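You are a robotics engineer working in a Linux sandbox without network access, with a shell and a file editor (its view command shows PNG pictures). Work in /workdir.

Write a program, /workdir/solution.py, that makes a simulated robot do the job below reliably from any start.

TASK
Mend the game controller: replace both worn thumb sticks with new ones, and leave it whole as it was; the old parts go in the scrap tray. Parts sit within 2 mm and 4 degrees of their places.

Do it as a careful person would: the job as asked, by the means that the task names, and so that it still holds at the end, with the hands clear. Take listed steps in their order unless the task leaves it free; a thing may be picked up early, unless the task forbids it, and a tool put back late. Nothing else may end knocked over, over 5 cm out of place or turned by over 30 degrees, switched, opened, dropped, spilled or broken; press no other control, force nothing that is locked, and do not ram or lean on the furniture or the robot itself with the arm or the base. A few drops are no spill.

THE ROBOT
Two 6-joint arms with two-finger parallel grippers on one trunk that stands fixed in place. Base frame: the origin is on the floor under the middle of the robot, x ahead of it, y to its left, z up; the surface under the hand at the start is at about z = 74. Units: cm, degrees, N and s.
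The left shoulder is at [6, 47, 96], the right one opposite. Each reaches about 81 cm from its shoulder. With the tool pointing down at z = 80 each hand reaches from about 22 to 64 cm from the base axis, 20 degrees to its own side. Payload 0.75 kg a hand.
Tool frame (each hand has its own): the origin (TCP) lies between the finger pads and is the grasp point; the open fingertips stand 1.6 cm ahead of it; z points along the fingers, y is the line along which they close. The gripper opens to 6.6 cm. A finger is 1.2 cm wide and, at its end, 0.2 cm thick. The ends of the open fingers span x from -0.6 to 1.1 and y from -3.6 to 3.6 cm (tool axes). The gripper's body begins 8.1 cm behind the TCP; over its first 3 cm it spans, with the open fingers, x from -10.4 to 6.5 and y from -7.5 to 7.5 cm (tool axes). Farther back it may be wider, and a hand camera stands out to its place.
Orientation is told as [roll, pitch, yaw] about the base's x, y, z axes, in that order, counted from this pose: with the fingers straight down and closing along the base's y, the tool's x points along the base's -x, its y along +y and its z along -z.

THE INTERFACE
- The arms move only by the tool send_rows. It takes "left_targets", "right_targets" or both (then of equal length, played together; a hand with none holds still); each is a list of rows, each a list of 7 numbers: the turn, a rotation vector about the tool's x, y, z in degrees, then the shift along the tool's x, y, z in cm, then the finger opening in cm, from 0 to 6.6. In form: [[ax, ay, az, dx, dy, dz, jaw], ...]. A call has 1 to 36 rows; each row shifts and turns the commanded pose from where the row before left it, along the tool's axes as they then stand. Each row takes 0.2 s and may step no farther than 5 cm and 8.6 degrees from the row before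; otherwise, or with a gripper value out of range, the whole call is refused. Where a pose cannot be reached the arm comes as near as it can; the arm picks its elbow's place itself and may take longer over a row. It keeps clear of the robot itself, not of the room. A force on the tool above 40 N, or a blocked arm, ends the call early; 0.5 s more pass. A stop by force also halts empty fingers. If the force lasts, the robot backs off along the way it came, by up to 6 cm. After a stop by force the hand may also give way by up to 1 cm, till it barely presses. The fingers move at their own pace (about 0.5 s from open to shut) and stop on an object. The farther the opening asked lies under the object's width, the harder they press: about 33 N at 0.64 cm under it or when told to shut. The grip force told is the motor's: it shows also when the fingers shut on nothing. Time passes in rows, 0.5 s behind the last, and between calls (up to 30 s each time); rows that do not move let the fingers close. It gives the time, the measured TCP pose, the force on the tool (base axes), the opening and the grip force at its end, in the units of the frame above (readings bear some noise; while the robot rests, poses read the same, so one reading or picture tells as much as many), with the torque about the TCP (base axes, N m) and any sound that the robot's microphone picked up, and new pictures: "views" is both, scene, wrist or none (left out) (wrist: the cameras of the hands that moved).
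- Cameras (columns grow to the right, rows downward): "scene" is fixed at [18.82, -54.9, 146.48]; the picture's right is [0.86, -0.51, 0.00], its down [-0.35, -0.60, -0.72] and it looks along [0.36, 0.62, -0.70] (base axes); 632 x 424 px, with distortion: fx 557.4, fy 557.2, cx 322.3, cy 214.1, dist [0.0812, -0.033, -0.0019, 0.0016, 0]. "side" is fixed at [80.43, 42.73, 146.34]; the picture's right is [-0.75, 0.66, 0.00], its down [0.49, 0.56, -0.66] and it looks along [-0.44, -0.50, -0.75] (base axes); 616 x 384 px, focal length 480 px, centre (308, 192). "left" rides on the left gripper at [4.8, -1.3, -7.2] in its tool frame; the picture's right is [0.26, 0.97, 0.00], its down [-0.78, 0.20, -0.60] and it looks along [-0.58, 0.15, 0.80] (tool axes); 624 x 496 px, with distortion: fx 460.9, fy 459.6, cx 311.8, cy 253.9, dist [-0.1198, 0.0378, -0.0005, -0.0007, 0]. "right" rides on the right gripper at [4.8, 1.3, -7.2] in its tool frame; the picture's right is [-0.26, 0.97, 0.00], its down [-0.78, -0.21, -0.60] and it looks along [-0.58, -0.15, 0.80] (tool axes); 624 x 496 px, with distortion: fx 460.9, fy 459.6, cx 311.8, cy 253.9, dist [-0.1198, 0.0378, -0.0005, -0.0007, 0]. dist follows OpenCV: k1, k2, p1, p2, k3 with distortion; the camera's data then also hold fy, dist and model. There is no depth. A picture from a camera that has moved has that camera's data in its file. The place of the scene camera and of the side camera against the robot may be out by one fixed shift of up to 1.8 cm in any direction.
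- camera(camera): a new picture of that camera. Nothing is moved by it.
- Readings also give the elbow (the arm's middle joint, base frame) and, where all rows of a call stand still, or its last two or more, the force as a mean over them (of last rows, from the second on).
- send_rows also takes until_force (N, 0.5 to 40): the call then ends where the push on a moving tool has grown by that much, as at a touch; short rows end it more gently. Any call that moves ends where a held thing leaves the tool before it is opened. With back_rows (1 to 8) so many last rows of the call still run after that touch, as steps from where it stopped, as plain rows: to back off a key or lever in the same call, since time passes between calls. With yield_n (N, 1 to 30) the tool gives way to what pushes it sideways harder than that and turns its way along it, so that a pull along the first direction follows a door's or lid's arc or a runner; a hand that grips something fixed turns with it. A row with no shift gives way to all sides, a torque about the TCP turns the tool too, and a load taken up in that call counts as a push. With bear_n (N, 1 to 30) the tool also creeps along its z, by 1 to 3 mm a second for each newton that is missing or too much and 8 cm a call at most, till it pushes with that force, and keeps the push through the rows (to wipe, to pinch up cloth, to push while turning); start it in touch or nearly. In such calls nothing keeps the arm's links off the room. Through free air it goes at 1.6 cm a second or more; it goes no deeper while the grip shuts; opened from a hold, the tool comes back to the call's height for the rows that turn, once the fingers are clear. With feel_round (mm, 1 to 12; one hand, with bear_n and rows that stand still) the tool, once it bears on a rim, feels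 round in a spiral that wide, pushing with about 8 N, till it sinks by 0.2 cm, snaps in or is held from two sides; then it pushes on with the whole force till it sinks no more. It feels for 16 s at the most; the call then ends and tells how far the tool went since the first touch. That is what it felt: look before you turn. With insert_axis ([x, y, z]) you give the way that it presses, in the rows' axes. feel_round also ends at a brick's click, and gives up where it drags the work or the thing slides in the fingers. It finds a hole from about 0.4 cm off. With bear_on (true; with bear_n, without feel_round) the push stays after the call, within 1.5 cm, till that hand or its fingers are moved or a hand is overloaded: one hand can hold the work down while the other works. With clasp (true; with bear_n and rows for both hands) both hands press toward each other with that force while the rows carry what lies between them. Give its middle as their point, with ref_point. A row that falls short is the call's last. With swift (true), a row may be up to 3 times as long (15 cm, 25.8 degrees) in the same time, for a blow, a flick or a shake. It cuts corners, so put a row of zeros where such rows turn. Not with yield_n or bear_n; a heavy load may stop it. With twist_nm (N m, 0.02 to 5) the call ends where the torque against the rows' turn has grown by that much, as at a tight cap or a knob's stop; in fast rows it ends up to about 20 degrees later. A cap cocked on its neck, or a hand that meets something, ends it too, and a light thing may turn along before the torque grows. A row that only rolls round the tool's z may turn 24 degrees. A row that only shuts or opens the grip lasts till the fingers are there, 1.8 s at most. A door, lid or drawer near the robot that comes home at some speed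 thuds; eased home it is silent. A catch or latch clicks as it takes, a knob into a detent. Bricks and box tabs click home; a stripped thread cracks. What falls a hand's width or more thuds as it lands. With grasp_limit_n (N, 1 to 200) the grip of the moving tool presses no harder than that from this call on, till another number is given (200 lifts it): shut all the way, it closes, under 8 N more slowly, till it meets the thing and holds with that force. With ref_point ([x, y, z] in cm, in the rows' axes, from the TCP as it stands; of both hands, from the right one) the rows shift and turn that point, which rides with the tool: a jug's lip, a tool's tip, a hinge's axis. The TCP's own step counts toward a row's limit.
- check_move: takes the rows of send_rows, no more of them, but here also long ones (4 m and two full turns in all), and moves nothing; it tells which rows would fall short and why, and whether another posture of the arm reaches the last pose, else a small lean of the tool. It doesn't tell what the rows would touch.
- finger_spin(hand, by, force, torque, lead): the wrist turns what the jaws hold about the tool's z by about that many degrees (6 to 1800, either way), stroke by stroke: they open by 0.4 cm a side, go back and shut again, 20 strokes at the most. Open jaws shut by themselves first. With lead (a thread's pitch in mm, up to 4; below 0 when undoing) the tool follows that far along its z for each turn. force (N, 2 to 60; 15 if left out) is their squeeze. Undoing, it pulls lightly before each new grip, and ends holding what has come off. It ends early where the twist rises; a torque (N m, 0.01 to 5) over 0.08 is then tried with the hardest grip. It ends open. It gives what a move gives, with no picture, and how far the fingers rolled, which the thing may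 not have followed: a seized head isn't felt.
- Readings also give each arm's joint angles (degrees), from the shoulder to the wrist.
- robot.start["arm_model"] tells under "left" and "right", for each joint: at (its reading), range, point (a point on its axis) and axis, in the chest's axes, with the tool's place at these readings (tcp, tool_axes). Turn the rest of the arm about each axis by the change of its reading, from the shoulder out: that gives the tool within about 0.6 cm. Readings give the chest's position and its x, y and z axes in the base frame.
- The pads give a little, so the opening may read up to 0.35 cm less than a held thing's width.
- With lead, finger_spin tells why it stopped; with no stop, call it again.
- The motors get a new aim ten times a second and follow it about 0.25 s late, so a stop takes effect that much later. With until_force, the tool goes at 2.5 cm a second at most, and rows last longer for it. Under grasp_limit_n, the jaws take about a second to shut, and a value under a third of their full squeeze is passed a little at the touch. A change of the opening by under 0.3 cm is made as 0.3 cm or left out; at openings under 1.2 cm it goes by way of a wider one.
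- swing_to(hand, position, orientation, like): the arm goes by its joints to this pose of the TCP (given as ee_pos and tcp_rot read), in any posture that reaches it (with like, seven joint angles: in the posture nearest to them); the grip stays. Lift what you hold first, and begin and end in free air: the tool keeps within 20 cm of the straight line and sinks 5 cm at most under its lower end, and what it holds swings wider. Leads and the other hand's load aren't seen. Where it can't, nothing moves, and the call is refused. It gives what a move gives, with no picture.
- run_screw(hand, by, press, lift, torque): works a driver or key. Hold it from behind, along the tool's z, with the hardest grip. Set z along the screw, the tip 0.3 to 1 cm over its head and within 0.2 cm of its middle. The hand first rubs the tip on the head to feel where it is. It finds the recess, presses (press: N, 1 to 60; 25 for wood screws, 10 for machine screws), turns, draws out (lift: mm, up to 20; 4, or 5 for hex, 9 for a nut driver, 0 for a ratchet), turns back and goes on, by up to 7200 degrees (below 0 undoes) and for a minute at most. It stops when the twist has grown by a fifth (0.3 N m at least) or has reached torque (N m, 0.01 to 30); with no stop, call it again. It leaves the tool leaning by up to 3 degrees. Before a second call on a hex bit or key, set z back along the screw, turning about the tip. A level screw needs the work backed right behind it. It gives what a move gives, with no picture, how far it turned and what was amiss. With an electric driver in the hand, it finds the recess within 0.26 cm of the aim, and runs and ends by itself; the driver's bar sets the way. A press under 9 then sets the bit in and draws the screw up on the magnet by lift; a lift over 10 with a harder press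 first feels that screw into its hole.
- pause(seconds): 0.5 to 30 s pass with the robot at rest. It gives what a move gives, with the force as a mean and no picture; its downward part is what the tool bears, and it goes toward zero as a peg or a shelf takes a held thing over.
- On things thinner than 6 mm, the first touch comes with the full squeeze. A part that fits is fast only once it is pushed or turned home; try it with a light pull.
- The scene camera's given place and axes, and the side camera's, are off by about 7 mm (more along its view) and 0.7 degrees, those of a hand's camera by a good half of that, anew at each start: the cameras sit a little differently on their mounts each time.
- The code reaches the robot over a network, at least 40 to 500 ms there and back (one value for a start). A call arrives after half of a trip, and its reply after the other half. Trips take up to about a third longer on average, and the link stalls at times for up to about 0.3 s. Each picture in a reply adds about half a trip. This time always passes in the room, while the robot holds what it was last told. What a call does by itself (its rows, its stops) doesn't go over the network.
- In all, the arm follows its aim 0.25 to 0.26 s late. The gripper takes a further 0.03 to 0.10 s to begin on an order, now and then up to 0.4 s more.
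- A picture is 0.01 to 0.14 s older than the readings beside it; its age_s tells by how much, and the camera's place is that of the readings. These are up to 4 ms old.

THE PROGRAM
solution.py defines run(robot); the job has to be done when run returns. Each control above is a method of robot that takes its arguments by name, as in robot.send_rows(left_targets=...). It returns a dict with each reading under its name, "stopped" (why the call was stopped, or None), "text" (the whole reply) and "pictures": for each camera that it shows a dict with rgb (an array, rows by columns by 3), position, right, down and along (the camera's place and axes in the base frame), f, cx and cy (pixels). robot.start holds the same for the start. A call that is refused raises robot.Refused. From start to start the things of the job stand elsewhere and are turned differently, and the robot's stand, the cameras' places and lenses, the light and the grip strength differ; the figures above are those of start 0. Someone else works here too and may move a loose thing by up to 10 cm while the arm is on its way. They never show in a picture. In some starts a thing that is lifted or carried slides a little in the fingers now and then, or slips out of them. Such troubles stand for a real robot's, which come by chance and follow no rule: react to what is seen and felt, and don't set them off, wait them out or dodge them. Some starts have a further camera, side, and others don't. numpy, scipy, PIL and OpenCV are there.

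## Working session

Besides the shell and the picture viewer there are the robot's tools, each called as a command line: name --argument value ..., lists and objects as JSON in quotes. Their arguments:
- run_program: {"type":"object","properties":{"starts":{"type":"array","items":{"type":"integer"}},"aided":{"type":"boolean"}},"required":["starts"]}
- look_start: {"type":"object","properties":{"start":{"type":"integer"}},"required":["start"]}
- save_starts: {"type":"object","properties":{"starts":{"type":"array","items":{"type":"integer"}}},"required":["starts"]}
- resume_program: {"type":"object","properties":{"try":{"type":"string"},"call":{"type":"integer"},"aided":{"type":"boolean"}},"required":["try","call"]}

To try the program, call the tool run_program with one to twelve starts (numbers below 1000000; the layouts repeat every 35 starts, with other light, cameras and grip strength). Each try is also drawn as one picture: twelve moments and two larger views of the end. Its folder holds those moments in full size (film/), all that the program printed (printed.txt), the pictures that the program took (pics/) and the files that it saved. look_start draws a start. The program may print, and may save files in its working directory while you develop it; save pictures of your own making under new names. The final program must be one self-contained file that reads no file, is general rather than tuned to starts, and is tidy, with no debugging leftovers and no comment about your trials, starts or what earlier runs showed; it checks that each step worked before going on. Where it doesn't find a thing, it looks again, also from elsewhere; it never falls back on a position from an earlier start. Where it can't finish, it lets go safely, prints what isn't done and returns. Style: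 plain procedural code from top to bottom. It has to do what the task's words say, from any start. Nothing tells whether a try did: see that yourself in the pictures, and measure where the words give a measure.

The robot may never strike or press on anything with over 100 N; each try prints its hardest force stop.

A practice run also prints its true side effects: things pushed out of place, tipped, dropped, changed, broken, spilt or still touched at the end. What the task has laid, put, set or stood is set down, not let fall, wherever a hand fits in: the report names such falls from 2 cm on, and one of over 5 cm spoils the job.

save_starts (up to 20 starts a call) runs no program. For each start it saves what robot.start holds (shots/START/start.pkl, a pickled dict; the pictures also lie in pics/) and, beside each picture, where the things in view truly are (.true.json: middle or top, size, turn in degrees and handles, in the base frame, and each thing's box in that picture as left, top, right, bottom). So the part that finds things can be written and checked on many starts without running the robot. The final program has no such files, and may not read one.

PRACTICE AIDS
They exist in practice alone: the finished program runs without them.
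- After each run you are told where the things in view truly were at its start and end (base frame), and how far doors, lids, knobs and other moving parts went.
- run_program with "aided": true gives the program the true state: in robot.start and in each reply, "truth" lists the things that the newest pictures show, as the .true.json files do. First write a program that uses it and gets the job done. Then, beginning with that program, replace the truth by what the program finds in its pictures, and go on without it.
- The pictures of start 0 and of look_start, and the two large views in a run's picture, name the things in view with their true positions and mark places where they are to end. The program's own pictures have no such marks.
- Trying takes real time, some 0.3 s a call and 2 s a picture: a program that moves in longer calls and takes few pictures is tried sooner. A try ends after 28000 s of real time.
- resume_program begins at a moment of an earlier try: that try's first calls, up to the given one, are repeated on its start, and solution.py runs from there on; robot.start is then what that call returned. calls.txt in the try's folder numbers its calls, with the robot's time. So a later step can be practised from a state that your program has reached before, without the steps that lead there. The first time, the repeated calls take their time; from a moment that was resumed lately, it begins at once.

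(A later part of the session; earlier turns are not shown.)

```bash
cd /workdir && ls && cat mk.sh && cat src/a_geo.py src/d_mot.py
```

```text
ba.py
dev.py
dv.py
e1.py
e10.py
e11.py
e2.py
e3.py
e4.py
e5.py
e6.py
e7.py
e8.py
e9.py
lay.py
log.txt
mk.sh
mont.py
mot0.py
pics
runs
shots
solution.py
src
start0
summ.py
t1.py
t10.py
t11.py
t12.py
t13.py
t14.py
t15.py
t16.py
t2.py
t3.py
t4.py
t5.py
t6.py
t7.py
t8.py
t9.py
v
vis0.py
#!/bin/bash
# mk.sh main.py [state.pkl] : dev build
cd /workdir
cat src/[a-y]_*.py src/z_dev.py $1 > solution.py
if [ -n "$2" ]; then python3 - "$2" >> solution.py <<'P'
import sys,pickle,base64
s,k=pickle.load(open(sys.argv[1],'rb'));s.pop('log',None)
print('BLOB=%r'%base64.b64encode(pickle.dumps((s,k))))
P
fi
python3 -c "import solution"
"""Replace both thumb sticks of the game controller.

The left hand works while the right hand holds the controller by a handle. Every part is
found by fitting its edges in the hand cameras. A hand's pose is that of the point between
its fingertips, with z up along the hand and y along the closing line. Units: cm, degrees, N.
"""
import cv2
import numpy as np
from numpy.linalg import inv, norm
from scipy.spatial.transform import Rotation

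TABLE = 74.0
HANDS = ("left", "right")
SHOULDER = {"left": np.array([6.0, 47, 96]), "right": np.array([6.0, -47, 96])}
S = {}


class Trouble(Exception):
    """A step could not be done."""


# ---------------------------------------------------------------- geometry

def turn(vector):
    return Rotation.from_rotvec(vector, degrees=True).as_matrix()


def rotvec(R):
    return Rotation.from_matrix(R[:3, :3]).as_rotvec(degrees=True)


def frame(R=np.eye(3), p=(0, 0, 0)):
    T = np.eye(4)
    T[:3, :3], T[:3, 3] = R, p
    return T


def pose(x=0.0, y=0.0, z=0.0, yaw=0.0, pitch=0.0, roll=0.0):
    """A positive pitch leans the z axis toward the pose's own +x."""
    return frame(turn([0, 0, yaw]) @ turn([roll, 0, 0]) @ turn([0, pitch, 0]), (x, y, z))


def carry(T, points):
    return np.asarray(points, float) @ T[:3, :3].T + T[:3, 3]


def gap(A, B):
    """Turn and shift from A to B, in base axes."""
    return np.r_[rotvec(B[:3, :3] @ A[:3, :3].T), B[:3, 3] - A[:3, 3]]


def moved(A, d):
    return frame(turn(d[:3]) @ A[:3, :3], A[:3, 3] + d[3:])


def raised(A, dz):
    return pose(z=dz) @ A


def wrap(angle):
    return (angle + 180) % 360 - 180


def lean_of(T):
    """The level rotation vector that takes the vertical to the pose's z axis."""
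    axis = np.cross([0, 0, 1], T[:3, 2])
    return axis / max(norm(axis), 1e-9) * np.degrees(np.arctan2(norm(axis), T[2, 2]))


def yaw_of(T):
    R = turn(-lean_of(T)) @ T[:3, :3]
    return np.degrees(np.arctan2(R[1, 0], R[0, 0]))


def on_table(T):
    return pose(T[0, 3], T[1, 3], TABLE, yaw_of(T))


def apart(A, B):
    return norm(A[:2, 3] - B[:2, 3])


TIP = frame(np.diag([-1.0, 1, -1]), (0.36, 0, 1.55))


# ---------------------------------------------------------------- reach and room

def posture(hand, G):
    """The arm at a hand pose: the span from shoulder to wrist, the six joint angles, and how
    the hand turns and shifts for one degree of each joint."""
    v = carry(G, (0.36, 0, 21.55)) - SHOULDER[hand]
    span = norm(v)
    up, out = np.array([0, 0, 1.0]), np.r_[v[:2], 0] / norm(v[:2])
    side = np.cross(up, out)
    upper, fore = 30.6, 30.0
    rise = np.arccos(min((span ** 2 + upper ** 2 - fore ** 2) / (2 * span * upper), 1)) + np.arcsin(v[2] / span)
    elbow = upper * (np.cos(rise) * out + np.sin(rise) * up)
    forearm = (v - elbow) / norm(v - elbow)
    R = np.c_[np.cross(side, forearm), side, forearm].T @ G[:3, :3] @ TIP[:3, :3]
    roll = np.arctan(R[1, 2] / (R[0, 2] + 1e-9))
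    R = turn([0, 0, -np.degrees(roll)]) @ R
    angles = np.degrees([np.arctan2(v[1], v[0]), -rise, rise - np.arcsin(forearm[2]),
                         roll, np.arctan2(R[0, 2], R[2, 2]), np.arctan2(R[1, 0], R[1, 1])])
    axes = np.array([up, side, side, forearm, turn(forearm * angles[3]) @ side, -G[:3, 2]])
    levers = G[:3, 3] - SHOULDER[hand] - [0 * v, 0 * v, elbow, v, v, v]
    return span, angles, np.c_[axes, np.radians(np.cross(axes, levers))].T


def box(x0, x1, y0, y1, z0, z1):
    return np.array([[x0, y0, z0], [x1, y1, z1]], float)


def finger_boxes(jaw):
    boxes = []
    cuts = (-0.05, 0.4, 0.9, 1.5, 2.2, 3.2, 4.5, 6.5, 9.6)
    for z0, z1 in zip(cuts, cuts[1:]):
        half, inner, outer = min(0.5 + 0.34 * z1, 3), jaw / 2 + 0.09 * min(z0, 5), jaw / 2 + 0.22 + 0.4 * z1
        boxes += [box(-half, half, inner, outer, z0, z1), box(-half, half, -outer, -inner, z0, z1)]
    return boxes


def hand_boxes(jaw):
    return [box(-2.4, 3.1, -7.5, 7.5, 9.6, 12.8), box(-6.2, -2.4, -2.4, 2.4, 7.8, 11.3),
            box(3, 10.8, -2.5, 2.5, 11.5, 16), box(-3, 3.7, -3.3, 3.3, 12.8, 25), *finger_boxes(jaw)]


def box_points(boxes, step=2.0):
    grids = [np.meshgrid(*[np.linspace(a, b, int((b - a) / step) + 2) for a, b in B.T]) for B in boxes]
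    return np.concatenate([np.stack(g, -1).reshape(-1, 3) for g in grids])


def clearance(points, obstacles):
    """Least distance from the points to a list of (pose, box); negative inside."""
    least = 99.0
    for T, B in obstacles:
        d = abs(carry(inv(T), points) - B.mean(0)) - (B[1] - B[0]) / 2
        least = min(least, np.min(norm(np.maximum(d, 0), axis=1) + np.minimum(d.max(1), 0)))
    return least


# ---------------------------------------------------------------- moving
# A joint rests off its aim by a steady sag, and sticks until the aim has crossed its play. Each
# row's aim leads by both, so that the hand moves straight. Both are learnt from the readings.

PLAY = np.array([0.22, 0.8, 0.42, 0.25, 0.2, 0.25])
STIFFNESS = np.array([430.0, 430, 430, 110, 110, 110])


def note(reply):
    S["reply"] = reply
    for hand in HANDS:
        R = Rotation.from_euler("xyz", reply[hand + "_tcp_rot"], degrees=True).as_matrix()
        S[hand]["read"] = frame(R @ TIP[:3, :3], reply[hand + "_ee_pos"]) @ TIP


def read(hand):
    return S[hand]["read"]


def where(hand):
    """The hand's pose, corrected by the tilt that its camera has shown."""
    G = read(hand)
    return frame(S[hand]["tilt"] @ G[:3, :3], G[:3, 3])


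def opening(hand):
    return S["reply"][hand + "_gripper_width"]


def between(hand, A, B, step):
    """Poses from A to B, turning the way round that keeps the wrist off its stop."""
    paths = []
    for extra in (0, -360, 360):
        yaw, lean = wrap(yaw_of(B) - yaw_of(A)) + extra, lean_of(B) - lean_of(A)
        n = int(max(norm(B[:3, 3] - A[:3, 3]) / step, (abs(yaw) + norm(lean)) / 6)) + 1
        paths.append([frame(turn(lean_of(A) + t * lean) @ turn([0, 0, yaw_of(A) + t * yaw]),
                            A[:3, 3] + t * (B[:3, 3] - A[:3, 3])) for t in np.arange(1, n + 1) / n])
        spins = [posture(hand, G)[1][5] for G in [A, *paths[-1]]]
        if abs(np.diff(spins)).max() < 270:
            return paths[-1]
    return paths[0]


def send(hand, aims, **options):
    """Play rows through the aims. Gives what was heard."""
    arm, rows, heard = S[hand], [], ""
    for aim in aims:
        d = gap(arm["aim"], aim)
        n = int(max(norm(d[:3]) / 8, norm(d[3:]) / 4)) + 1
        for k in range(n):
            after = moved(arm["aim"], d / n)
            row = TIP @ inv(arm["aim"]) @ after @ inv(TIP)
            rows.append([*map(float, rotvec(row)), *map(float, row[:3, 3]), arm["jaw"]])
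            arm["aim"] = after
    for k in range(0, len(rows), 36):
        reply = S["robot"].send_rows(**{hand + "_targets": rows[k:k + 36]}, **options)
        note(reply)
        heard += "".join(line for line in reply["text"].splitlines() if "heard" in line)
        trace(hand, reply)  #DEV
        if "feel_round" not in options and (reply["stopped"] or "out of reach" in reply["text"]):
            for h in HANDS if reply["stopped"] else [hand]:
                S[h]["aim"] = read(h)
            return heard + " stopped"
    return heard


def bend(hand, G, force):
    """How far the aim must lead the hand for it to push down with this force."""
    twists = posture(hand, G)[2]
    return twists @ (np.degrees(twists[5]) * -force / STIFFNESS)


def move(hand, *path, step=2.5, touching=False):
    """Take the hand along a path of poses. Gives what was heard."""
    arm = S[hand]
    G = read(hand)
    angles, side, aims = posture(hand, G)[1], arm["side"], []
    for target in path:
        for G in between(hand, G, frame(arm["tilt"].T @ target[:3, :3], target[:3, 3]), step):
            before = angles
            _, angles, twists = posture(hand, G)
            side = np.clip(side + wrap(angles - before) / 0.08, -1, 1)
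            aims.append(moved(G, twists @ (arm["sag"] + arm["play"] * side)))
        aims.append(aims[-1])
    heard = send(hand, aims)
    arm["side"] = side
    if not touching and "stopped" not in heard:
        lead = arm["sag"] + arm["play"] * side
        if arm.pop("lost", False):
            arm["aim"] = moved(read(hand), twists @ lead)
        error = wrap(posture(hand, arm["aim"])[1] - posture(hand, read(hand))[1]) - lead
        error = np.clip(error, -1, 1) * (abs(side) == 1)
        arm["sag"] = np.clip(arm["sag"] + 0.4 * error, -2.5, 2.5)
        arm["play"] = np.clip(arm["play"] + 0.15 * error * side, 0.3 * PLAY, 1.8 * PLAY)
    report(hand, path[-1], heard)  #DEV
    return heard


def approach(hand, G, stroke, touching=False):
    """Come to G from below (stroke > 0) or above. Every joint ends sliding the same way each
    time, which makes the end place repeat to half a millimetre."""
    twists = posture(hand, G)[2]
    back = np.linalg.lstsq(twists, [0, 0, 0, 0, 0, stroke], rcond=0.02)[0]
    back = np.where(back < -0.05, -1, 1) * np.maximum(abs(back), 0.33)
    start = moved(G, -twists @ back)
    return move(hand, start, start, G, step=max(0.2, abs(stroke) / 4), touching=touching)


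def slide(hand, dz):
    """Go on up or down from the present aim."""
    n = int(abs(dz) / 0.4) + 1
    return send(hand, [raised(S[hand]["aim"], dz * min(k / n, 1)) for k in range(1, n + 2)])


def shove(hand, force):
    """Add to the hand's downward push."""
    A, d = S[hand]["aim"], bend(hand, read(hand), force)
    return send(hand, [moved(A, d * k / 3) for k in (1, 2, 3, 3)])


def feel(hand, way, force, width):
    """Go down (way -1) or up (1) till the held part bears, then feel round for its opening."""
    axis = TIP[:3, :3] @ where(hand)[2, :3] * way
    heard = send(hand, [S[hand]["aim"]] * 4, bear_n=force, feel_round=width, insert_axis=axis.tolist())
    arm = S[hand]
    arm["aim"], arm["lost"] = moved(read(hand), posture(hand, read(hand))[2] @ arm["sag"] + bend(hand, read(hand), -8 * way)), True
    return heard


def set_jaw(hand, jaw, **options):
    S[hand]["jaw"] = jaw
    return send(hand, [S[hand]["aim"]] * 3, **options)


# ---------------------------------------------------------------- looking

def take_picture(hand):
    reply = S["robot"].camera(camera=hand)
    S["truth"] = reply  #DEV
    picture = reply["pictures"][hand]
    S[hand]["read"] = camera_pose(picture) @ inv(S[hand]["mount"])
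    return picture


def find_fingers(hand, picture):
    """Measure where the hand's camera truly sits, from the fingers in its picture."""
    T, edges = inv(camera_pose(picture)) @ read(hand), finger_edges(opening(hand))
    grid = np.arange(-1.2, 1.21, 0.15)
    poses = [T @ frame(p=(x, y, z)) for x in grid for y in grid for z in grid]
    T = poses[edge_scores(picture, poses, edges[::3], 3.5).argmax()]
    T, good, count = fit(picture, T, edges, radii=(10, 6, 3, 3), spread=(0.17, 0.17, 0.17, 1, 1, 1))
    return inv(T) if good > 0.7 * count else None


def locate(hand, picture, kind, guess, reach=0.0, twist=0, others=(), held=False):
    """Find a part within reach and twist of the guess. others are the (kind, pose) that may hide it.
    A large part that lies level also shows the hand's true tilt."""
    eye = where(hand) @ S[hand]["eye"]
    edges, own = EDGES[kind], OWN.get(kind, ())
    solids = [(inv(S[hand]["eye"]), B) for B in finger_boxes(opening(hand))]
    solids += [(inv(eye) @ T, B) for other, T in others for B in SOLID[other]]
    T = inv(eye) @ guess
    if reach:
        seen = edges[showing(picture, T, edges, [*solids, *((T, B) for B in own)])]
        if len(seen) < 30:
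            return None
        grid = np.linspace(-reach, reach, 2 * int(reach / 0.2) + 1)
        shifts = np.array([frame(p=(x, y, 0)) for x in grid for y in grid])
        poses = np.concatenate([T @ shifts @ pose(yaw=a) for a in np.arange(-twist, twist + 1, 4)])
        T = poses[edge_scores(picture, poses, seen[::len(seen) // 80 + 1], 3).argmax()]
    large = kind in ("controller", "plate", "board")
    spread = (0.1, 0.1, 2, 1, 1, 0.03) if "caps" in kind else (4, 4, 8, 3, 3, 1) if held or large else (0.5, 0.5, 8, 3, 3, 1)
    T, good, count = fit(picture, T, edges, solids, own, spread=spread)
    shown(hand, picture, kind, T, solids, own, good, count, guess)  #DEV
    if good < max(30, 0.55 * count):
        return None
    if large and not held and good > 140 and norm(lean_of(eye @ T)) < 8:
        S[hand]["tilt"] = turn(-lean_of(eye @ T)) @ S[hand]["tilt"]
    return where(hand) @ S[hand]["eye"] @ T


def look(hand, kind, guess, reach=0.4, twist=0, picture=None, **options):
    """Find a part near the guess, searching wider if need be. Gives None if it is not there."""
    picture = picture or take_picture(hand)
    T = locate(hand, picture, kind, guess, reach, twist, **options)
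    return locate(hand, picture, kind, guess, reach + 1.4, twist + 8, **options) if T is None else T


def begin(robot):
    S.update(robot=robot, left={}, right={})
    note(robot.start)
    for hand in HANDS:
        picture = robot.start["pictures"][hand]
        S[hand].update(aim=read(hand), jaw=6.6, tilt=np.eye(3), side=np.zeros(6), sag=np.zeros(6), play=PLAY,
                       mount=inv(read(hand)) @ camera_pose(picture), eye=find_fingers(hand, picture))
```

```bash
cd /workdir && cat src/b_vis.py src/c_parts.py src/z_dev.py
```

```text
# ---------------------------------------------------------------- edge models
# An edge point is a row: place (3), direction (3), colour weights (3), facing (1). Across
# the edge, from its left to its right seen from above, the weighted log colour rises.
# Facing 1 shows only where that wall faces the camera, -1 only where it does not.

BRIGHTER = np.ones(3) / 3


def outline(x, y, z, length, width, radius, colour, facing=0, step=0.2):
    rows = []
    a, b = length / 2 - radius, width / 2 - radius
    for k, (sx, sy) in enumerate(((1, 1), (-1, 1), (-1, -1), (1, -1))):
        n = round(radius * np.pi / 2 / step)
        for t in (k + (np.arange(n) + 0.5) / max(n, 1)) * np.pi / 2:
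            rows.append([sx * a + radius * np.cos(t), sy * b + radius * np.sin(t), -np.sin(t), np.cos(t)])
        nx, ny = ((0, 1), (-1, 0), (0, -1), (1, 0))[k]
        half = b if nx else a
        n = round(2 * half / step)
        for t in ((np.arange(n) + 0.5) / max(n, 1) * 2 - 1) * half:
            rows.append([nx * length / 2 + abs(ny) * t, ny * width / 2 + abs(nx) * t, -ny, nx])
    return np.array([[x + u, y + v, z, du, dv, 0, *colour, facing] for u, v, du, dv in rows])


def circle(x, y, z, radius, colour, facing=0, step=0.2):
    return outline(x, y, z, 2 * radius, 2 * radius, radius, colour, facing, step)


def segment(a, b, n):
    a, b = np.array(a, float), np.array(b, float)
    return np.array([[*(a + t * (b - a)), *((b - a) / norm(b - a)), *BRIGHTER, 0] for t in (np.arange(n) + 0.5) / n])


def finger_edges(jaw):
    g = jaw / 2
    one = np.r_[segment((-0.4, g, 0), (0.4, g, 0), 10),
                segment((0.545, g + 0.014, 0.15), (1.522, g + 0.282, 3), 24),
                segment((-0.905, g + 1.054, 2), (-0.514, g + 0.246, 0.1), 20)]
    return np.r_[one, one * [1, -1, 1, -1, 1, -1, 1, 1, 1, 1]]


# ---------------------------------------------------------------- pictures

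def camera_pose(picture):
    u, _, v = np.linalg.svd(np.c_[picture["right"], picture["down"], picture["along"]])
    return frame(u @ v, picture["position"])


def project(picture, points):
    z = np.maximum(points[..., 2], 0.3)
    x, y = points[..., 0] / z, points[..., 1] / z
    k1, k2, p1, p2, k3 = picture.get("dist", np.zeros(5))
    r2 = np.minimum(x * x + y * y, 1.5)
    g = 1 + r2 * (k1 + r2 * (k2 + r2 * k3))
    u = x * g + 2 * p1 * x * y + p2 * (r2 + 2 * x * x)
    v = y * g + p1 * (r2 + 2 * y * y) + 2 * p2 * x * y
    return np.stack([picture["f"] * u + picture["cx"], picture.get("fy", picture["f"]) * v + picture["cy"]], -1)


def sample(image, uv):
    uv = uv.astype(np.float32)
    return cv2.remap(image, uv[..., 0], uv[..., 1], cv2.INTER_LINEAR, borderMode=cv2.BORDER_REPLICATE)


def log_image(picture):
    if "log" not in picture:
        picture["log"] = np.log(cv2.GaussianBlur(picture["rgb"].astype(np.float32), (0, 0), 0.8) + 25)
    return picture["log"]


def inside(picture, uv, margin=4):
    height, width = picture["rgb"].shape[:2]
    return np.all((uv > margin) & (uv < [width - 1 - margin, height - 1 - margin]), -1)


def hidden(points, solids):
    """Which points (camera axes) lie behind one of the (pose, box) solids."""
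    result = np.zeros(len(points), bool)
    for T, B in solids:
        eye = inv(T)[:3, 3]
        ray = carry(inv(T), points) - eye
        t = (B[:, None] - eye) / np.where(abs(ray) < 1e-9, 1e-9, ray)
        enter, leave = t.min(0).max(1), t.max(0).min(1)
        result |= (enter < leave) & (enter > 0) & (enter < 0.995) & (leave < 0.999)
    return result


def showing(picture, T, edges, solids):
    """The edge points that the camera can see, the part standing at T in its axes."""
    outward = np.c_[edges[:, 4], -edges[:, 3]]
    faces = np.sum((inv(T)[:2, 3] - edges[:, :2]) * outward, 1)
    points = carry(T, edges[:, :3])
    return (faces * edges[:, 9] >= 0) & inside(picture, project(picture, points)) & ~hidden(points, solids)


def edge_pixels(picture, poses, edges):
    """Pixel and pixel direction of each edge point, for each of the poses."""
    points = np.einsum("kij,nj->kni", poses[:, :3, :3], edges[:, :3]) + poses[:, None, :3, 3]
    uv = project(picture, points)
    along = project(picture, points + 0.01 * np.einsum("kij,nj->kni", poses[:, :3, :3], edges[:, 3:6])) - uv
    return uv, along / (norm(along, axis=2, keepdims=True) + 1e-12)


def edge_scores(picture, poses, edges, blur):
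    """How well the picture's gradients agree with the edges, for each of the poses."""
    image = cv2.GaussianBlur(log_image(picture), (0, 0), blur)
    uv, along = edge_pixels(picture, np.array(poses), edges)
    gx, gy = (np.einsum("knc,nc->kn", sample(cv2.Sobel(image, -1, *d, scale=blur / 8), uv), edges[:, 6:9])
              for d in ((1, 0), (0, 1)))
    across = gy * along[..., 0] - gx * along[..., 1]
    stray = abs(gx * along[..., 0] + gy * along[..., 1])
    return np.mean(np.clip((across - stray) / 0.1, -0.3, 1) * inside(picture, uv), 1)


def nearest_edges(picture, T, edges, radius):
    """Search across each edge point. Gives the pixel found, the normal and whether it was found."""
    uv, along = (a[0] for a in edge_pixels(picture, T[None], edges))
    normal = np.c_[-along[:, 1], along[:, 0]]
    s = np.arange(-radius - 2, radius + 3.0)
    line = uv[:, None] + s[None, :, None] * normal[:, None]
    profile = sum(np.einsum("nsc,nc->ns", sample(log_image(picture), line + o * along[:, None]), edges[:, 6:9])
                  for o in (-1.2, 0, 1.2)) / 3
    slope = (profile[:, 2:] - profile[:, :-2]) / 2
    before, middle, after = slope[:, :-2], slope[:, 1:-1], slope[:, 2:]
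    peak = (middle >= before) & (middle > after) & (middle > 0.02)
    worth = peak * np.sqrt(abs(middle)) * np.exp(-0.5 * (s[2:-2] / radius) ** 2)
    best = np.arange(len(edges)), worth.argmax(1)
    bend = np.minimum(before[best] - 2 * middle[best] + after[best], -1e-9)
    offset = s[2:-2][best[1]] + np.clip(0.5 * (before[best] - after[best]) / bend, -1, 1)
    return uv + offset[:, None] * normal, normal, worth.max(1) > 0


def fit(picture, T, edges, solids=(), own=(), radii=(10, 6, 4, 3), spread=(8, 8, 8, 3, 3, 3)):
    """Refine a part's pose in camera axes. Gives the pose, the points that fit and the points in view."""
    start, prior, good, count = T, np.diag(1 / np.array(spread, float) ** 2), 0, 0
    steps = [frame(turn(d[:3]), d[3:]) for d in 1e-4 * np.eye(6)]
    for radius in radii:
        seen = edges[showing(picture, T, edges, [*solids, *((T, B) for B in own)])]
        count = len(seen)
        if count < 8:
            return T, 0, count
        pixel, normal, found = nearest_edges(picture, T, seen, radius)
        for scale in np.maximum(radius / np.arange(1, 5), 0.6):
            miss = [np.sum((project(picture, carry(T @ D, seen[:, :3])) - pixel) * normal, 1)
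                    for D in (np.eye(4), *steps)]
            J = (np.array(miss[1:]) - miss[0]).T / 1e-4
            weight = found / (1 + (miss[0] / scale) ** 2) ** 2
            pull = prior @ gap(np.eye(4), inv(start) @ T)
            d = -np.linalg.solve(J.T @ (J * weight[:, None]) + prior, J.T @ (weight * miss[0]) + pull)
            T = T @ frame(turn(d[:3]), d[3:])
        good = int(np.sum(found & (abs(miss[0]) < 1.2)))
    return T, good, count


# ---------------------------------------------------------------- the parts
# Each part's origin is the middle of its underside. The controller's is under the middle of
# its faceplate, with x toward the four buttons and y away from the handles.

SEAT = {"plate": pose(z=1.4), "retainer": pose(0, -0.3, 1.33),
        "stick 1": pose(2.3, -0.3, 1.42), "stick 2": pose(-2.3, -0.3, 1.42)}
DIAMOND = ((0.8, 0), (-0.8, 0), (0, 0.8), (0, -0.8))


def plate_edges(z):
    cross = np.r_[outline(-5.295, 0.2, z + 0.1, 2, 0.69, 0.1, BRIGHTER), outline(-5.295, 0.2, z + 0.1, 0.69, 2, 0.1, BRIGHTER)]
    return np.concatenate([
        outline(0, 0, z, 14, 5.42, 1.625, (0, 0, -1)),
        cross[abs(cross[:, :2] - (-5.295, 0.2)).max(1) > 0.45],
        *(circle(x, -0.295, z, 1.135, BRIGHTER) for x in (-2.3, 2.3)),
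        *(circle(5.28 + x, 0.19 + y, z + 0.12, 0.39, BRIGHTER) for x, y in DIAMOND),
        *(outline(x, 1.673, z + 0.05, 0.78, 0.327, 0.16, BRIGHTER) for x in (-0.8, 0.8))])


def board_edges():
    return np.concatenate([
        outline(0, 0, 1.373, 13.46, 4.89, 1.35, (0.6, -1, 0.4)),
        outline(0, 1.688, 1.374, 0.99, 0.99, 0.02, (-0.6, 1, -0.4)),
        *(circle(end + x, 0.197 + y, 1.3, 0.315, (-1, 0, 0), step=0.15) for end in (-5.29, 5.29) for x, y in DIAMOND)])


def retainer_edges():
    return np.concatenate([
        outline(0, 0, 0.8, 8.37, 3.735, 0.245, (-1, 0, 0.4)),
        *(outline(x, 0, 0.8, 1.99, 1.99, 0.3, (1, 0, -0.3)) for x in (-2.3, 2.3))])


def stick_edges(against_mat, side_wall):
    return np.concatenate([
        outline(0, 0, 0.5, 2.61, 2.41, 0.22, against_mat, -1, 0.1), outline(0, 0, 0.5, 2.61, 2.41, 0.22, side_wall, 1, 0.1),
        outline(0, 0, 0, 2.61, 2.41, 0.22, against_mat, 1, 0.1),
        circle(0, 0, 2.39, 0.92, against_mat, -1, 0.1), circle(0, 0, 2.07, 0.92, side_wall, 1, 0.1)])


def cap_edges(colour):
    return np.concatenate([np.r_[circle(x, -0.3, 3.79, 0.92, colour, -1, 0.1), circle(x, -0.3, 3.47, 0.92, -BRIGHTER, 1, 0.1)]
                           for x in (-2.3, 2.3)])


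KNOB = [box(-0.9, 0.9, -0.6, 0.6, 2.1, 2.39), box(-0.6, 0.6, -0.9, 0.9, 2.1, 2.39), box(-0.7, 0.7, -0.7, 0.7, 0.55, 1.3)]
EDGES = {"controller": plate_edges(2.5), "board": board_edges(), "plate": plate_edges(1.1), "retainer": retainer_edges(),
         "new": stick_edges((0.5, 0.5, -1), (0, 0, -1)), "worn": stick_edges((1, 0, -1), (0, 0, -1)),
         "caps on plate": cap_edges((-1.5, 0, 1.5)), "caps on retainer": cap_edges((1, 0, -1))}
OWN = {"new": KNOB, "worn": KNOB}
SOLID = {"plate": [box(-7, 7, -2.7, 2.7, 0, 1.1)], "retainer": [box(-4.2, 4.2, -1.9, 1.9, 0, 0.8)],
         "new": [box(-1.3, 1.3, -1.2, 1.2, 0, 0.5), *KNOB], "worn": [box(-1.3, 1.3, -1.2, 1.2, 0, 0.5), *KNOB]}


import pickle
np.set_printoptions(suppress=True, precision=2, linewidth=200)
LOG = open("log.txt", "a")
N = [0, 0]
def say(*a):
    print(*a, file=LOG, flush=True)
def show(T):
    return 'None' if T is None else '(%.2f %.2f %.2f | %.1f %.1f yaw %.1f)' % (*T[:3, 3], *lean_of(T)[:2], yaw_of(T))
def trace(hand, r):
    extra = [l[:140] for l in r['text'].split('\n') if not l.startswith(('left_', 'right_', 'chest', 'time_s', 'left joints', 'right joints'))]
    g = gap(read(hand), S[hand]['aim'])
    say('  t=%.1f' % r['time_s'], hand[0], show(where(hand)), 'F', r[hand + '_contact_force'], 'jaw', r[hand + '_gripper_width'], 'lag', g[3:], *extra)
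    S.setdefault('log', []).append(dict(h=hand, aim=S[hand]['aim'], r={k: v for k, v in r.items() if k != 'pictures'}))
def report(hand, G, heard):
    say('      miss', gap(G, where(hand))[3:], 'sag', S[hand]['sag'])
def shown(hand, pic, kind, T, solids, own, good, count, guess):
    N[0] += 1; W = where(hand) @ S[hand]['eye'] @ T
    say('  see#%d' % N[0], hand[0], kind, '%d/%d' % (good, count), show(W), 'hand in it', show(inv(W) @ where(hand)))
    im = pic['rgb'][:, :, ::-1].copy(); E = EDGES[kind]; E = E[showing(pic, T, E, [*solids, *((T, B) for B in own)])]
    if len(E):
        q, n, ok = nearest_edges(pic, T, E, 3); uv = project(pic, carry(T, E[:, :3])); ok &= norm(q - uv, axis=1) < 1.2
        for (u, v), g in zip(uv, ok): cv2.circle(im, (int(u * 8), int(v * 8)), 8, (0, 255, 0) if g else (0, 0, 255), -1, cv2.LINE_AA, 3)
    cv2.imwrite('see%03d_%s.jpg' % (N[0], kind), im)
def truth(*names, r=None):
    for t in (r or S.get('truth', {})).get('truth', []):
        if any(n in t['name'] for n in names): say('   TRUTH', t['name'], t.get('centre'), t['yaw'], t.get('tilt'), t.get('foot_top_z'))
def true_poses(name, r=None):
    return [pose(*t['centre'][:2], t['foot_top_z'][0], t['yaw']) for t in (r or S['robot'].start)['truth'] if name in t['name'] and 'centre' in t]
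def save(name, **k):
    say('SAVED', name, 't', S['reply']['time_s'])
    S['reply'] = {a: b for a, b in S['reply'].items() if a != 'pictures'}
    pickle.dump(({a: b for a, b in S.items() if a not in ('robot', 'truth')}, k), open(name + '.pkl', 'wb'))
def restore(robot, blob):
    import base64
    s, k = pickle.loads(base64.b64decode(blob)); S.update(s); S.update(robot=robot); return k
```

```bash
cd /workdir && cat e11.py && cat e10.py
```

```text
GRIP = {"plate": (0.5, 5.32, 6.6), "retainer": (0.35, 3.61, 5.0), "new": (0.85, 1.69, 3.2), "worn": (0.85, 1.69, 3.2)}
STICKS = ("stick 1", "stick 2")
def first(*a): return next(x for x in a if x is not None)
def in_hand(h, kind, held, picture=None):
    T = look(h, kind, where(h) @ held, 0, picture=picture, held=True)
    return held if T is None else inv(where(h)) @ T
def grasp(h, kind, T, others=lambda T: (), model=None, seat=np.eye(4)):
    z, width, jaw = GRIP[kind]; grip = seat @ pose(0, 0, z, 180, 20); model = model or kind
    set_jaw(h, jaw); A = where(h); move(h, raised(A, max(0, 80.5 - A[2, 3])), raised(T @ grip, 5))
    T = first(look(h, model, T, 1.6, 4, others=others(T)), T)
    approach(h, raised(T @ grip, 2), -1.5); T = first(look(h, model, T, others=others(T)), T)
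    for k in range(3):
        approach(h, T @ grip, -0.8); d = gap(where(h), T @ grip)
        if norm(d[3:5]) < 0.17 and abs(d[5]) < 0.15: break
    set_jaw(h, 0); T = first(look(h, model, T, others=others(T)), T)
    say('   GRASPED', kind, k, opening(h), show(inv(T @ seat) @ where(h)))
    if abs(opening(h) - width) > 0.2: raise Trouble('grip')
    return T, inv(where(h)) @ T @ seat
def cap_view(hand, picture, T):
    x, y = np.mgrid[-1:1:60j, -1:1:60j]
    points = carry(inv(where(hand) @ S[hand]["eye"]) @ T, np.stack([x, y, 0 * x + 2.39], -1))
    return sample(log_image(picture), project(picture, points)).mean(2)
def pop(h):
    G = where(h); heard = move(h, raised(G, 0.2), step=0.1, touching=True)
    for k in range(14):
        if 'pop' in heard: break
        heard = slide(h, 0.25)
    say('   POP after', k, gap(G, where(h))[3:])
def thread_up(h, kind, held, W):
    seat = SEAT[kind]; gate, room = {"plate": (0.97, 0.11), "retainer": (1.33, 0.045)}[kind]
    pop(h)
    for k in range(16):
        if k: approach(h, raised(W @ seat, gate - 0.22) @ inv(held), 0.5 if kind == 'plate' else 0.65)
        else: move(h, raised(W @ seat, 0.5) @ inv(held), step=0.3, touching=True)
        p = take_picture(h); held = in_hand(h, kind, held, p)
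        V = look(h, 'caps on ' + kind, W, 0.2, picture=p); W = first(V, W)
        E = inv(W @ seat) @ where(h) @ held; say('   UP', show(E), V is None)
        if k == 0 or max(abs(E[0, 3]), abs(E[1, 3]) + 2.3 * abs(E[1, 0])) > room or E[2, 3] < gate - 0.45: continue
        before = [cap_view(h, p, W @ SEAT[s])[12:-12, 12:-12] for s in STICKS]
        heard = slide(h, gate + 0.8 - E[2, 3]); p = take_picture(h); truth('worn', 'game')
        E = inv(W @ seat) @ where(h) @ held
        match = np.array([[cv2.matchTemplate(cap_view(h, p, raised(W @ SEAT[s], dz)), b, cv2.TM_CCOEFF_NORMED).max() for dz in (0, E[2, 3] - gate)] for s, b in zip(STICKS, before)])
        say('   PASS', show(E), match.ravel(), heard)
        if E[2, 3] > gate + 0.45 and np.all(match[:, 0] > match[:, 1]): break
    else: raise Trouble('thread')
    slide(h, 3.0 - E[2, 3]); take_picture(h); truth('worn')
    return held, W
def park(h, kind, held, spot):
    G = spot @ inv(held); A = where(h); move(h, raised(A, max(0, 79.3 - A[2, 3])), raised(G, 79.3 - G[2, 3]))
    move(h, raised(G, 0.8))
    for dz in (-0.4, -0.9, -1.4):
        move(h, raised(G, dz), step=0.3, touching=True)
        if where(h)[2, 3] > G[2, 3] + dz + 0.25: break
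    T = where(h) @ held; slide(h, where(h)[2, 3] - G[2, 3] - dz)
    set_jaw(h, GRIP[kind][2]); move(h, raised(where(h), 4), step=1); return first(look(h, kind, T), T)
def press_in(h, kind, held, W, seat, start):
    move(h, raised(where(h), max(0, 79.6 - where(h)[2, 3])), raised(W @ seat, max(3.3, start + 1)) @ inv(held))
    for k in range(7):
        p = take_picture(h); held = in_hand(h, kind, held, p)
        if kind == 'new': W = first(look(h, 'board', W, picture=p, others=[(kind, where(h) @ held)]), W)
        E = inv(W @ seat) @ where(h) @ held; say('   OFF', show(E))
        if k and abs(E[:2, 3]).max() < 0.06: break
        approach(h, raised(W @ seat, start) @ inv(held), -0.8)
    heard = slide(h, -E[2, 3] - 0.3); say('   DOWN', show(inv(W @ seat) @ where(h) @ held), heard)
    for k in range(3):
        if 'snap' in heard: break
        heard = feel(h, -1, 10, 3); held = in_hand(h, kind, held); E = inv(W @ seat) @ where(h) @ held; say('   FELT', show(E), heard[-60:]); truth('face', 'retain', 'new', 'game')
        if E[2, 3] < 0.5: break
    k = 0
    while k < 6 and 'snap' not in heard:
        k += 1; heard = shove(h, 4); say('   PUSH', show(inv(W @ seat) @ where(h) @ held), S['reply']['left_contact_force'], heard)
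    held = in_hand(h, kind, held); say('   HOME', show(inv(W @ seat) @ where(h) @ held)); truth('face', 'retain', 'new', 'game')
    if 'snap' not in heard: raise Trouble('snap')
    shove(h, -4 * k - 4); set_jaw(h, GRIP[kind][2]); move(h, raised(where(h), 4.5), step=0.7)
    return W
def run(robot):
    k = restore(robot, BLOB); h, g = HANDS; W, held = k['W'], k['held']
    for x in HANDS: S[x]['play'] = PLAY
    held, W = thread_up(h, 'plate', held, W)
    PP = park(h, 'plate', held, pose(31, 27, W[2, 3], yaw_of(W)))
    knobs = lambda R: [('worn', R @ inv(SEAT['retainer']) @ SEAT[s]) for s in STICKS]
    R, held = grasp(h, 'retainer', W @ SEAT['retainer'], knobs); W = R @ inv(SEAT['retainer'])
    save('s_ret', W=W, held=held, PP=PP)
    held, W = thread_up(h, 'retainer', held, W)
    PR = park(h, 'retainer', held, pose(39, 27, W[2, 3], yaw_of(W)))
    for s, spot in zip(('stick 2', 'stick 1'), (pose(45, 30, W[2, 3], yaw_of(W)), pose(45, 24, W[2, 3], yaw_of(W)))):
        W, held = grasp(h, 'worn', W, lambda W: [('worn', W @ SEAT[q]) for q in STICKS], 'board', SEAT[s])
        pop(h); park(h, 'worn', held, spot)
    news = [pose(48.6, 10.4, 74.7, -102), pose(51.2, 18.1, 74.7, -68)]
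    for T, s in zip(news, STICKS):
        T, held = grasp(h, 'new', T); move(h, raised(where(h), 3), step=1)
        W = press_in(h, 'new', held, W, SEAT[s], 0.45)
    move(h, W @ pose(0, 0, 5.5, 180, 20)); W = first(look(h, 'board', W, others=[('new', W @ SEAT[q]) for q in STICKS]), W)
    save('s_sticks', W=W, PP=PP, PR=PR)
    T, held = grasp(h, 'retainer', PR); move(h, raised(where(h), 3), step=1); W = press_in(h, 'retainer', held, W, SEAT['retainer'], 2.1)
    move(h, W @ pose(0, 0, 5.5, 180, 20)); R = look(h, 'retainer', W @ SEAT['retainer'], others=[('new', W @ SEAT[q]) for q in STICKS]); W = R @ inv(SEAT['retainer'])
    save('s_retained', W=W, PP=PP)
    T, held = grasp(h, 'plate', PP); move(h, raised(where(h), 3), step=1); W = press_in(h, 'plate', held, W, SEAT['plate'], 1.9)
    look(h, 'controller', W); truth('face', 'retain', 'new', 'game')
def approach(hand, G, stroke, rows, extra=0.15, over=1.0):
    arm = S[hand]; G = frame(arm["tilt"].T @ G[:3, :3], G[:3, 3]); twists = posture(hand, G)[2]
    back = np.linalg.solve(twists, [0, 0, 0, 0, 0, stroke]); side = np.where(back < -0.05, -1, 1)
    back = side * np.maximum(abs(back), extra)
    low = arm["sag"] - back - over * PLAY * side; high = arm["sag"] + PLAY * side
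    leads = [low, low, low, *(high - back * k / rows for k in range(rows, -1, -1)), high]
    send(hand, [moved(G, twists @ lead) for lead in leads]); arm["side"] = side
def run(robot):
    k = restore(robot, BLOB); h = 'left'; W = k['W']; rng = np.random.default_rng(1)
    for x in HANDS: S[x]['side'] = np.zeros(6); S[x]['sag'] = np.zeros(6)
    G0 = W @ pose(0, 0, 6, 180, 20); move(h, raised(G0, 3)); move(h, G0); move(h, raised(G0, 1))
    u = np.array([0.63, -0.78, 0]); B = np.c_[u, np.cross([0, 0, 1], u), [0, 0, 1]]
    for stroke, rows, extra, gain in ((0.7, 2, 0.15, 0), (0.7, 2, 0.15, 0.7), (0.7, 6, 0.15, 0.7), (0.7, 4, 0.4, 0.7), (0.7, 4, 0.0, 0.7), (-0.9, 4, 0.15, 0.7), (-0.9, 4, 0.4, 0.7)):
        E = []; D = []; shift = np.zeros(3); G = pose(*rng.uniform(-1, 1, 2)) @ G0
        for t in range(10):
            approach(h, frame(p=shift) @ G, stroke, rows, extra); e = gap(G, where(h))[3:]; shift -= gain * e; E.append(e @ B); A = where(h)
            send(h, [raised(S[h]['aim'], np.sign(stroke) * 0.45)] * 2); D.append(gap(A, where(h))[3:] @ B)
        E = np.array(E); D = np.array(D)
        say('RESULT', stroke, rows, extra, gain, '\n   rad', E[:, 0], '\n   tan', E[:, 1], '\n   z std', E[2:, 2].std().round(2), 'next step', D.mean(0), D.std(0))
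```

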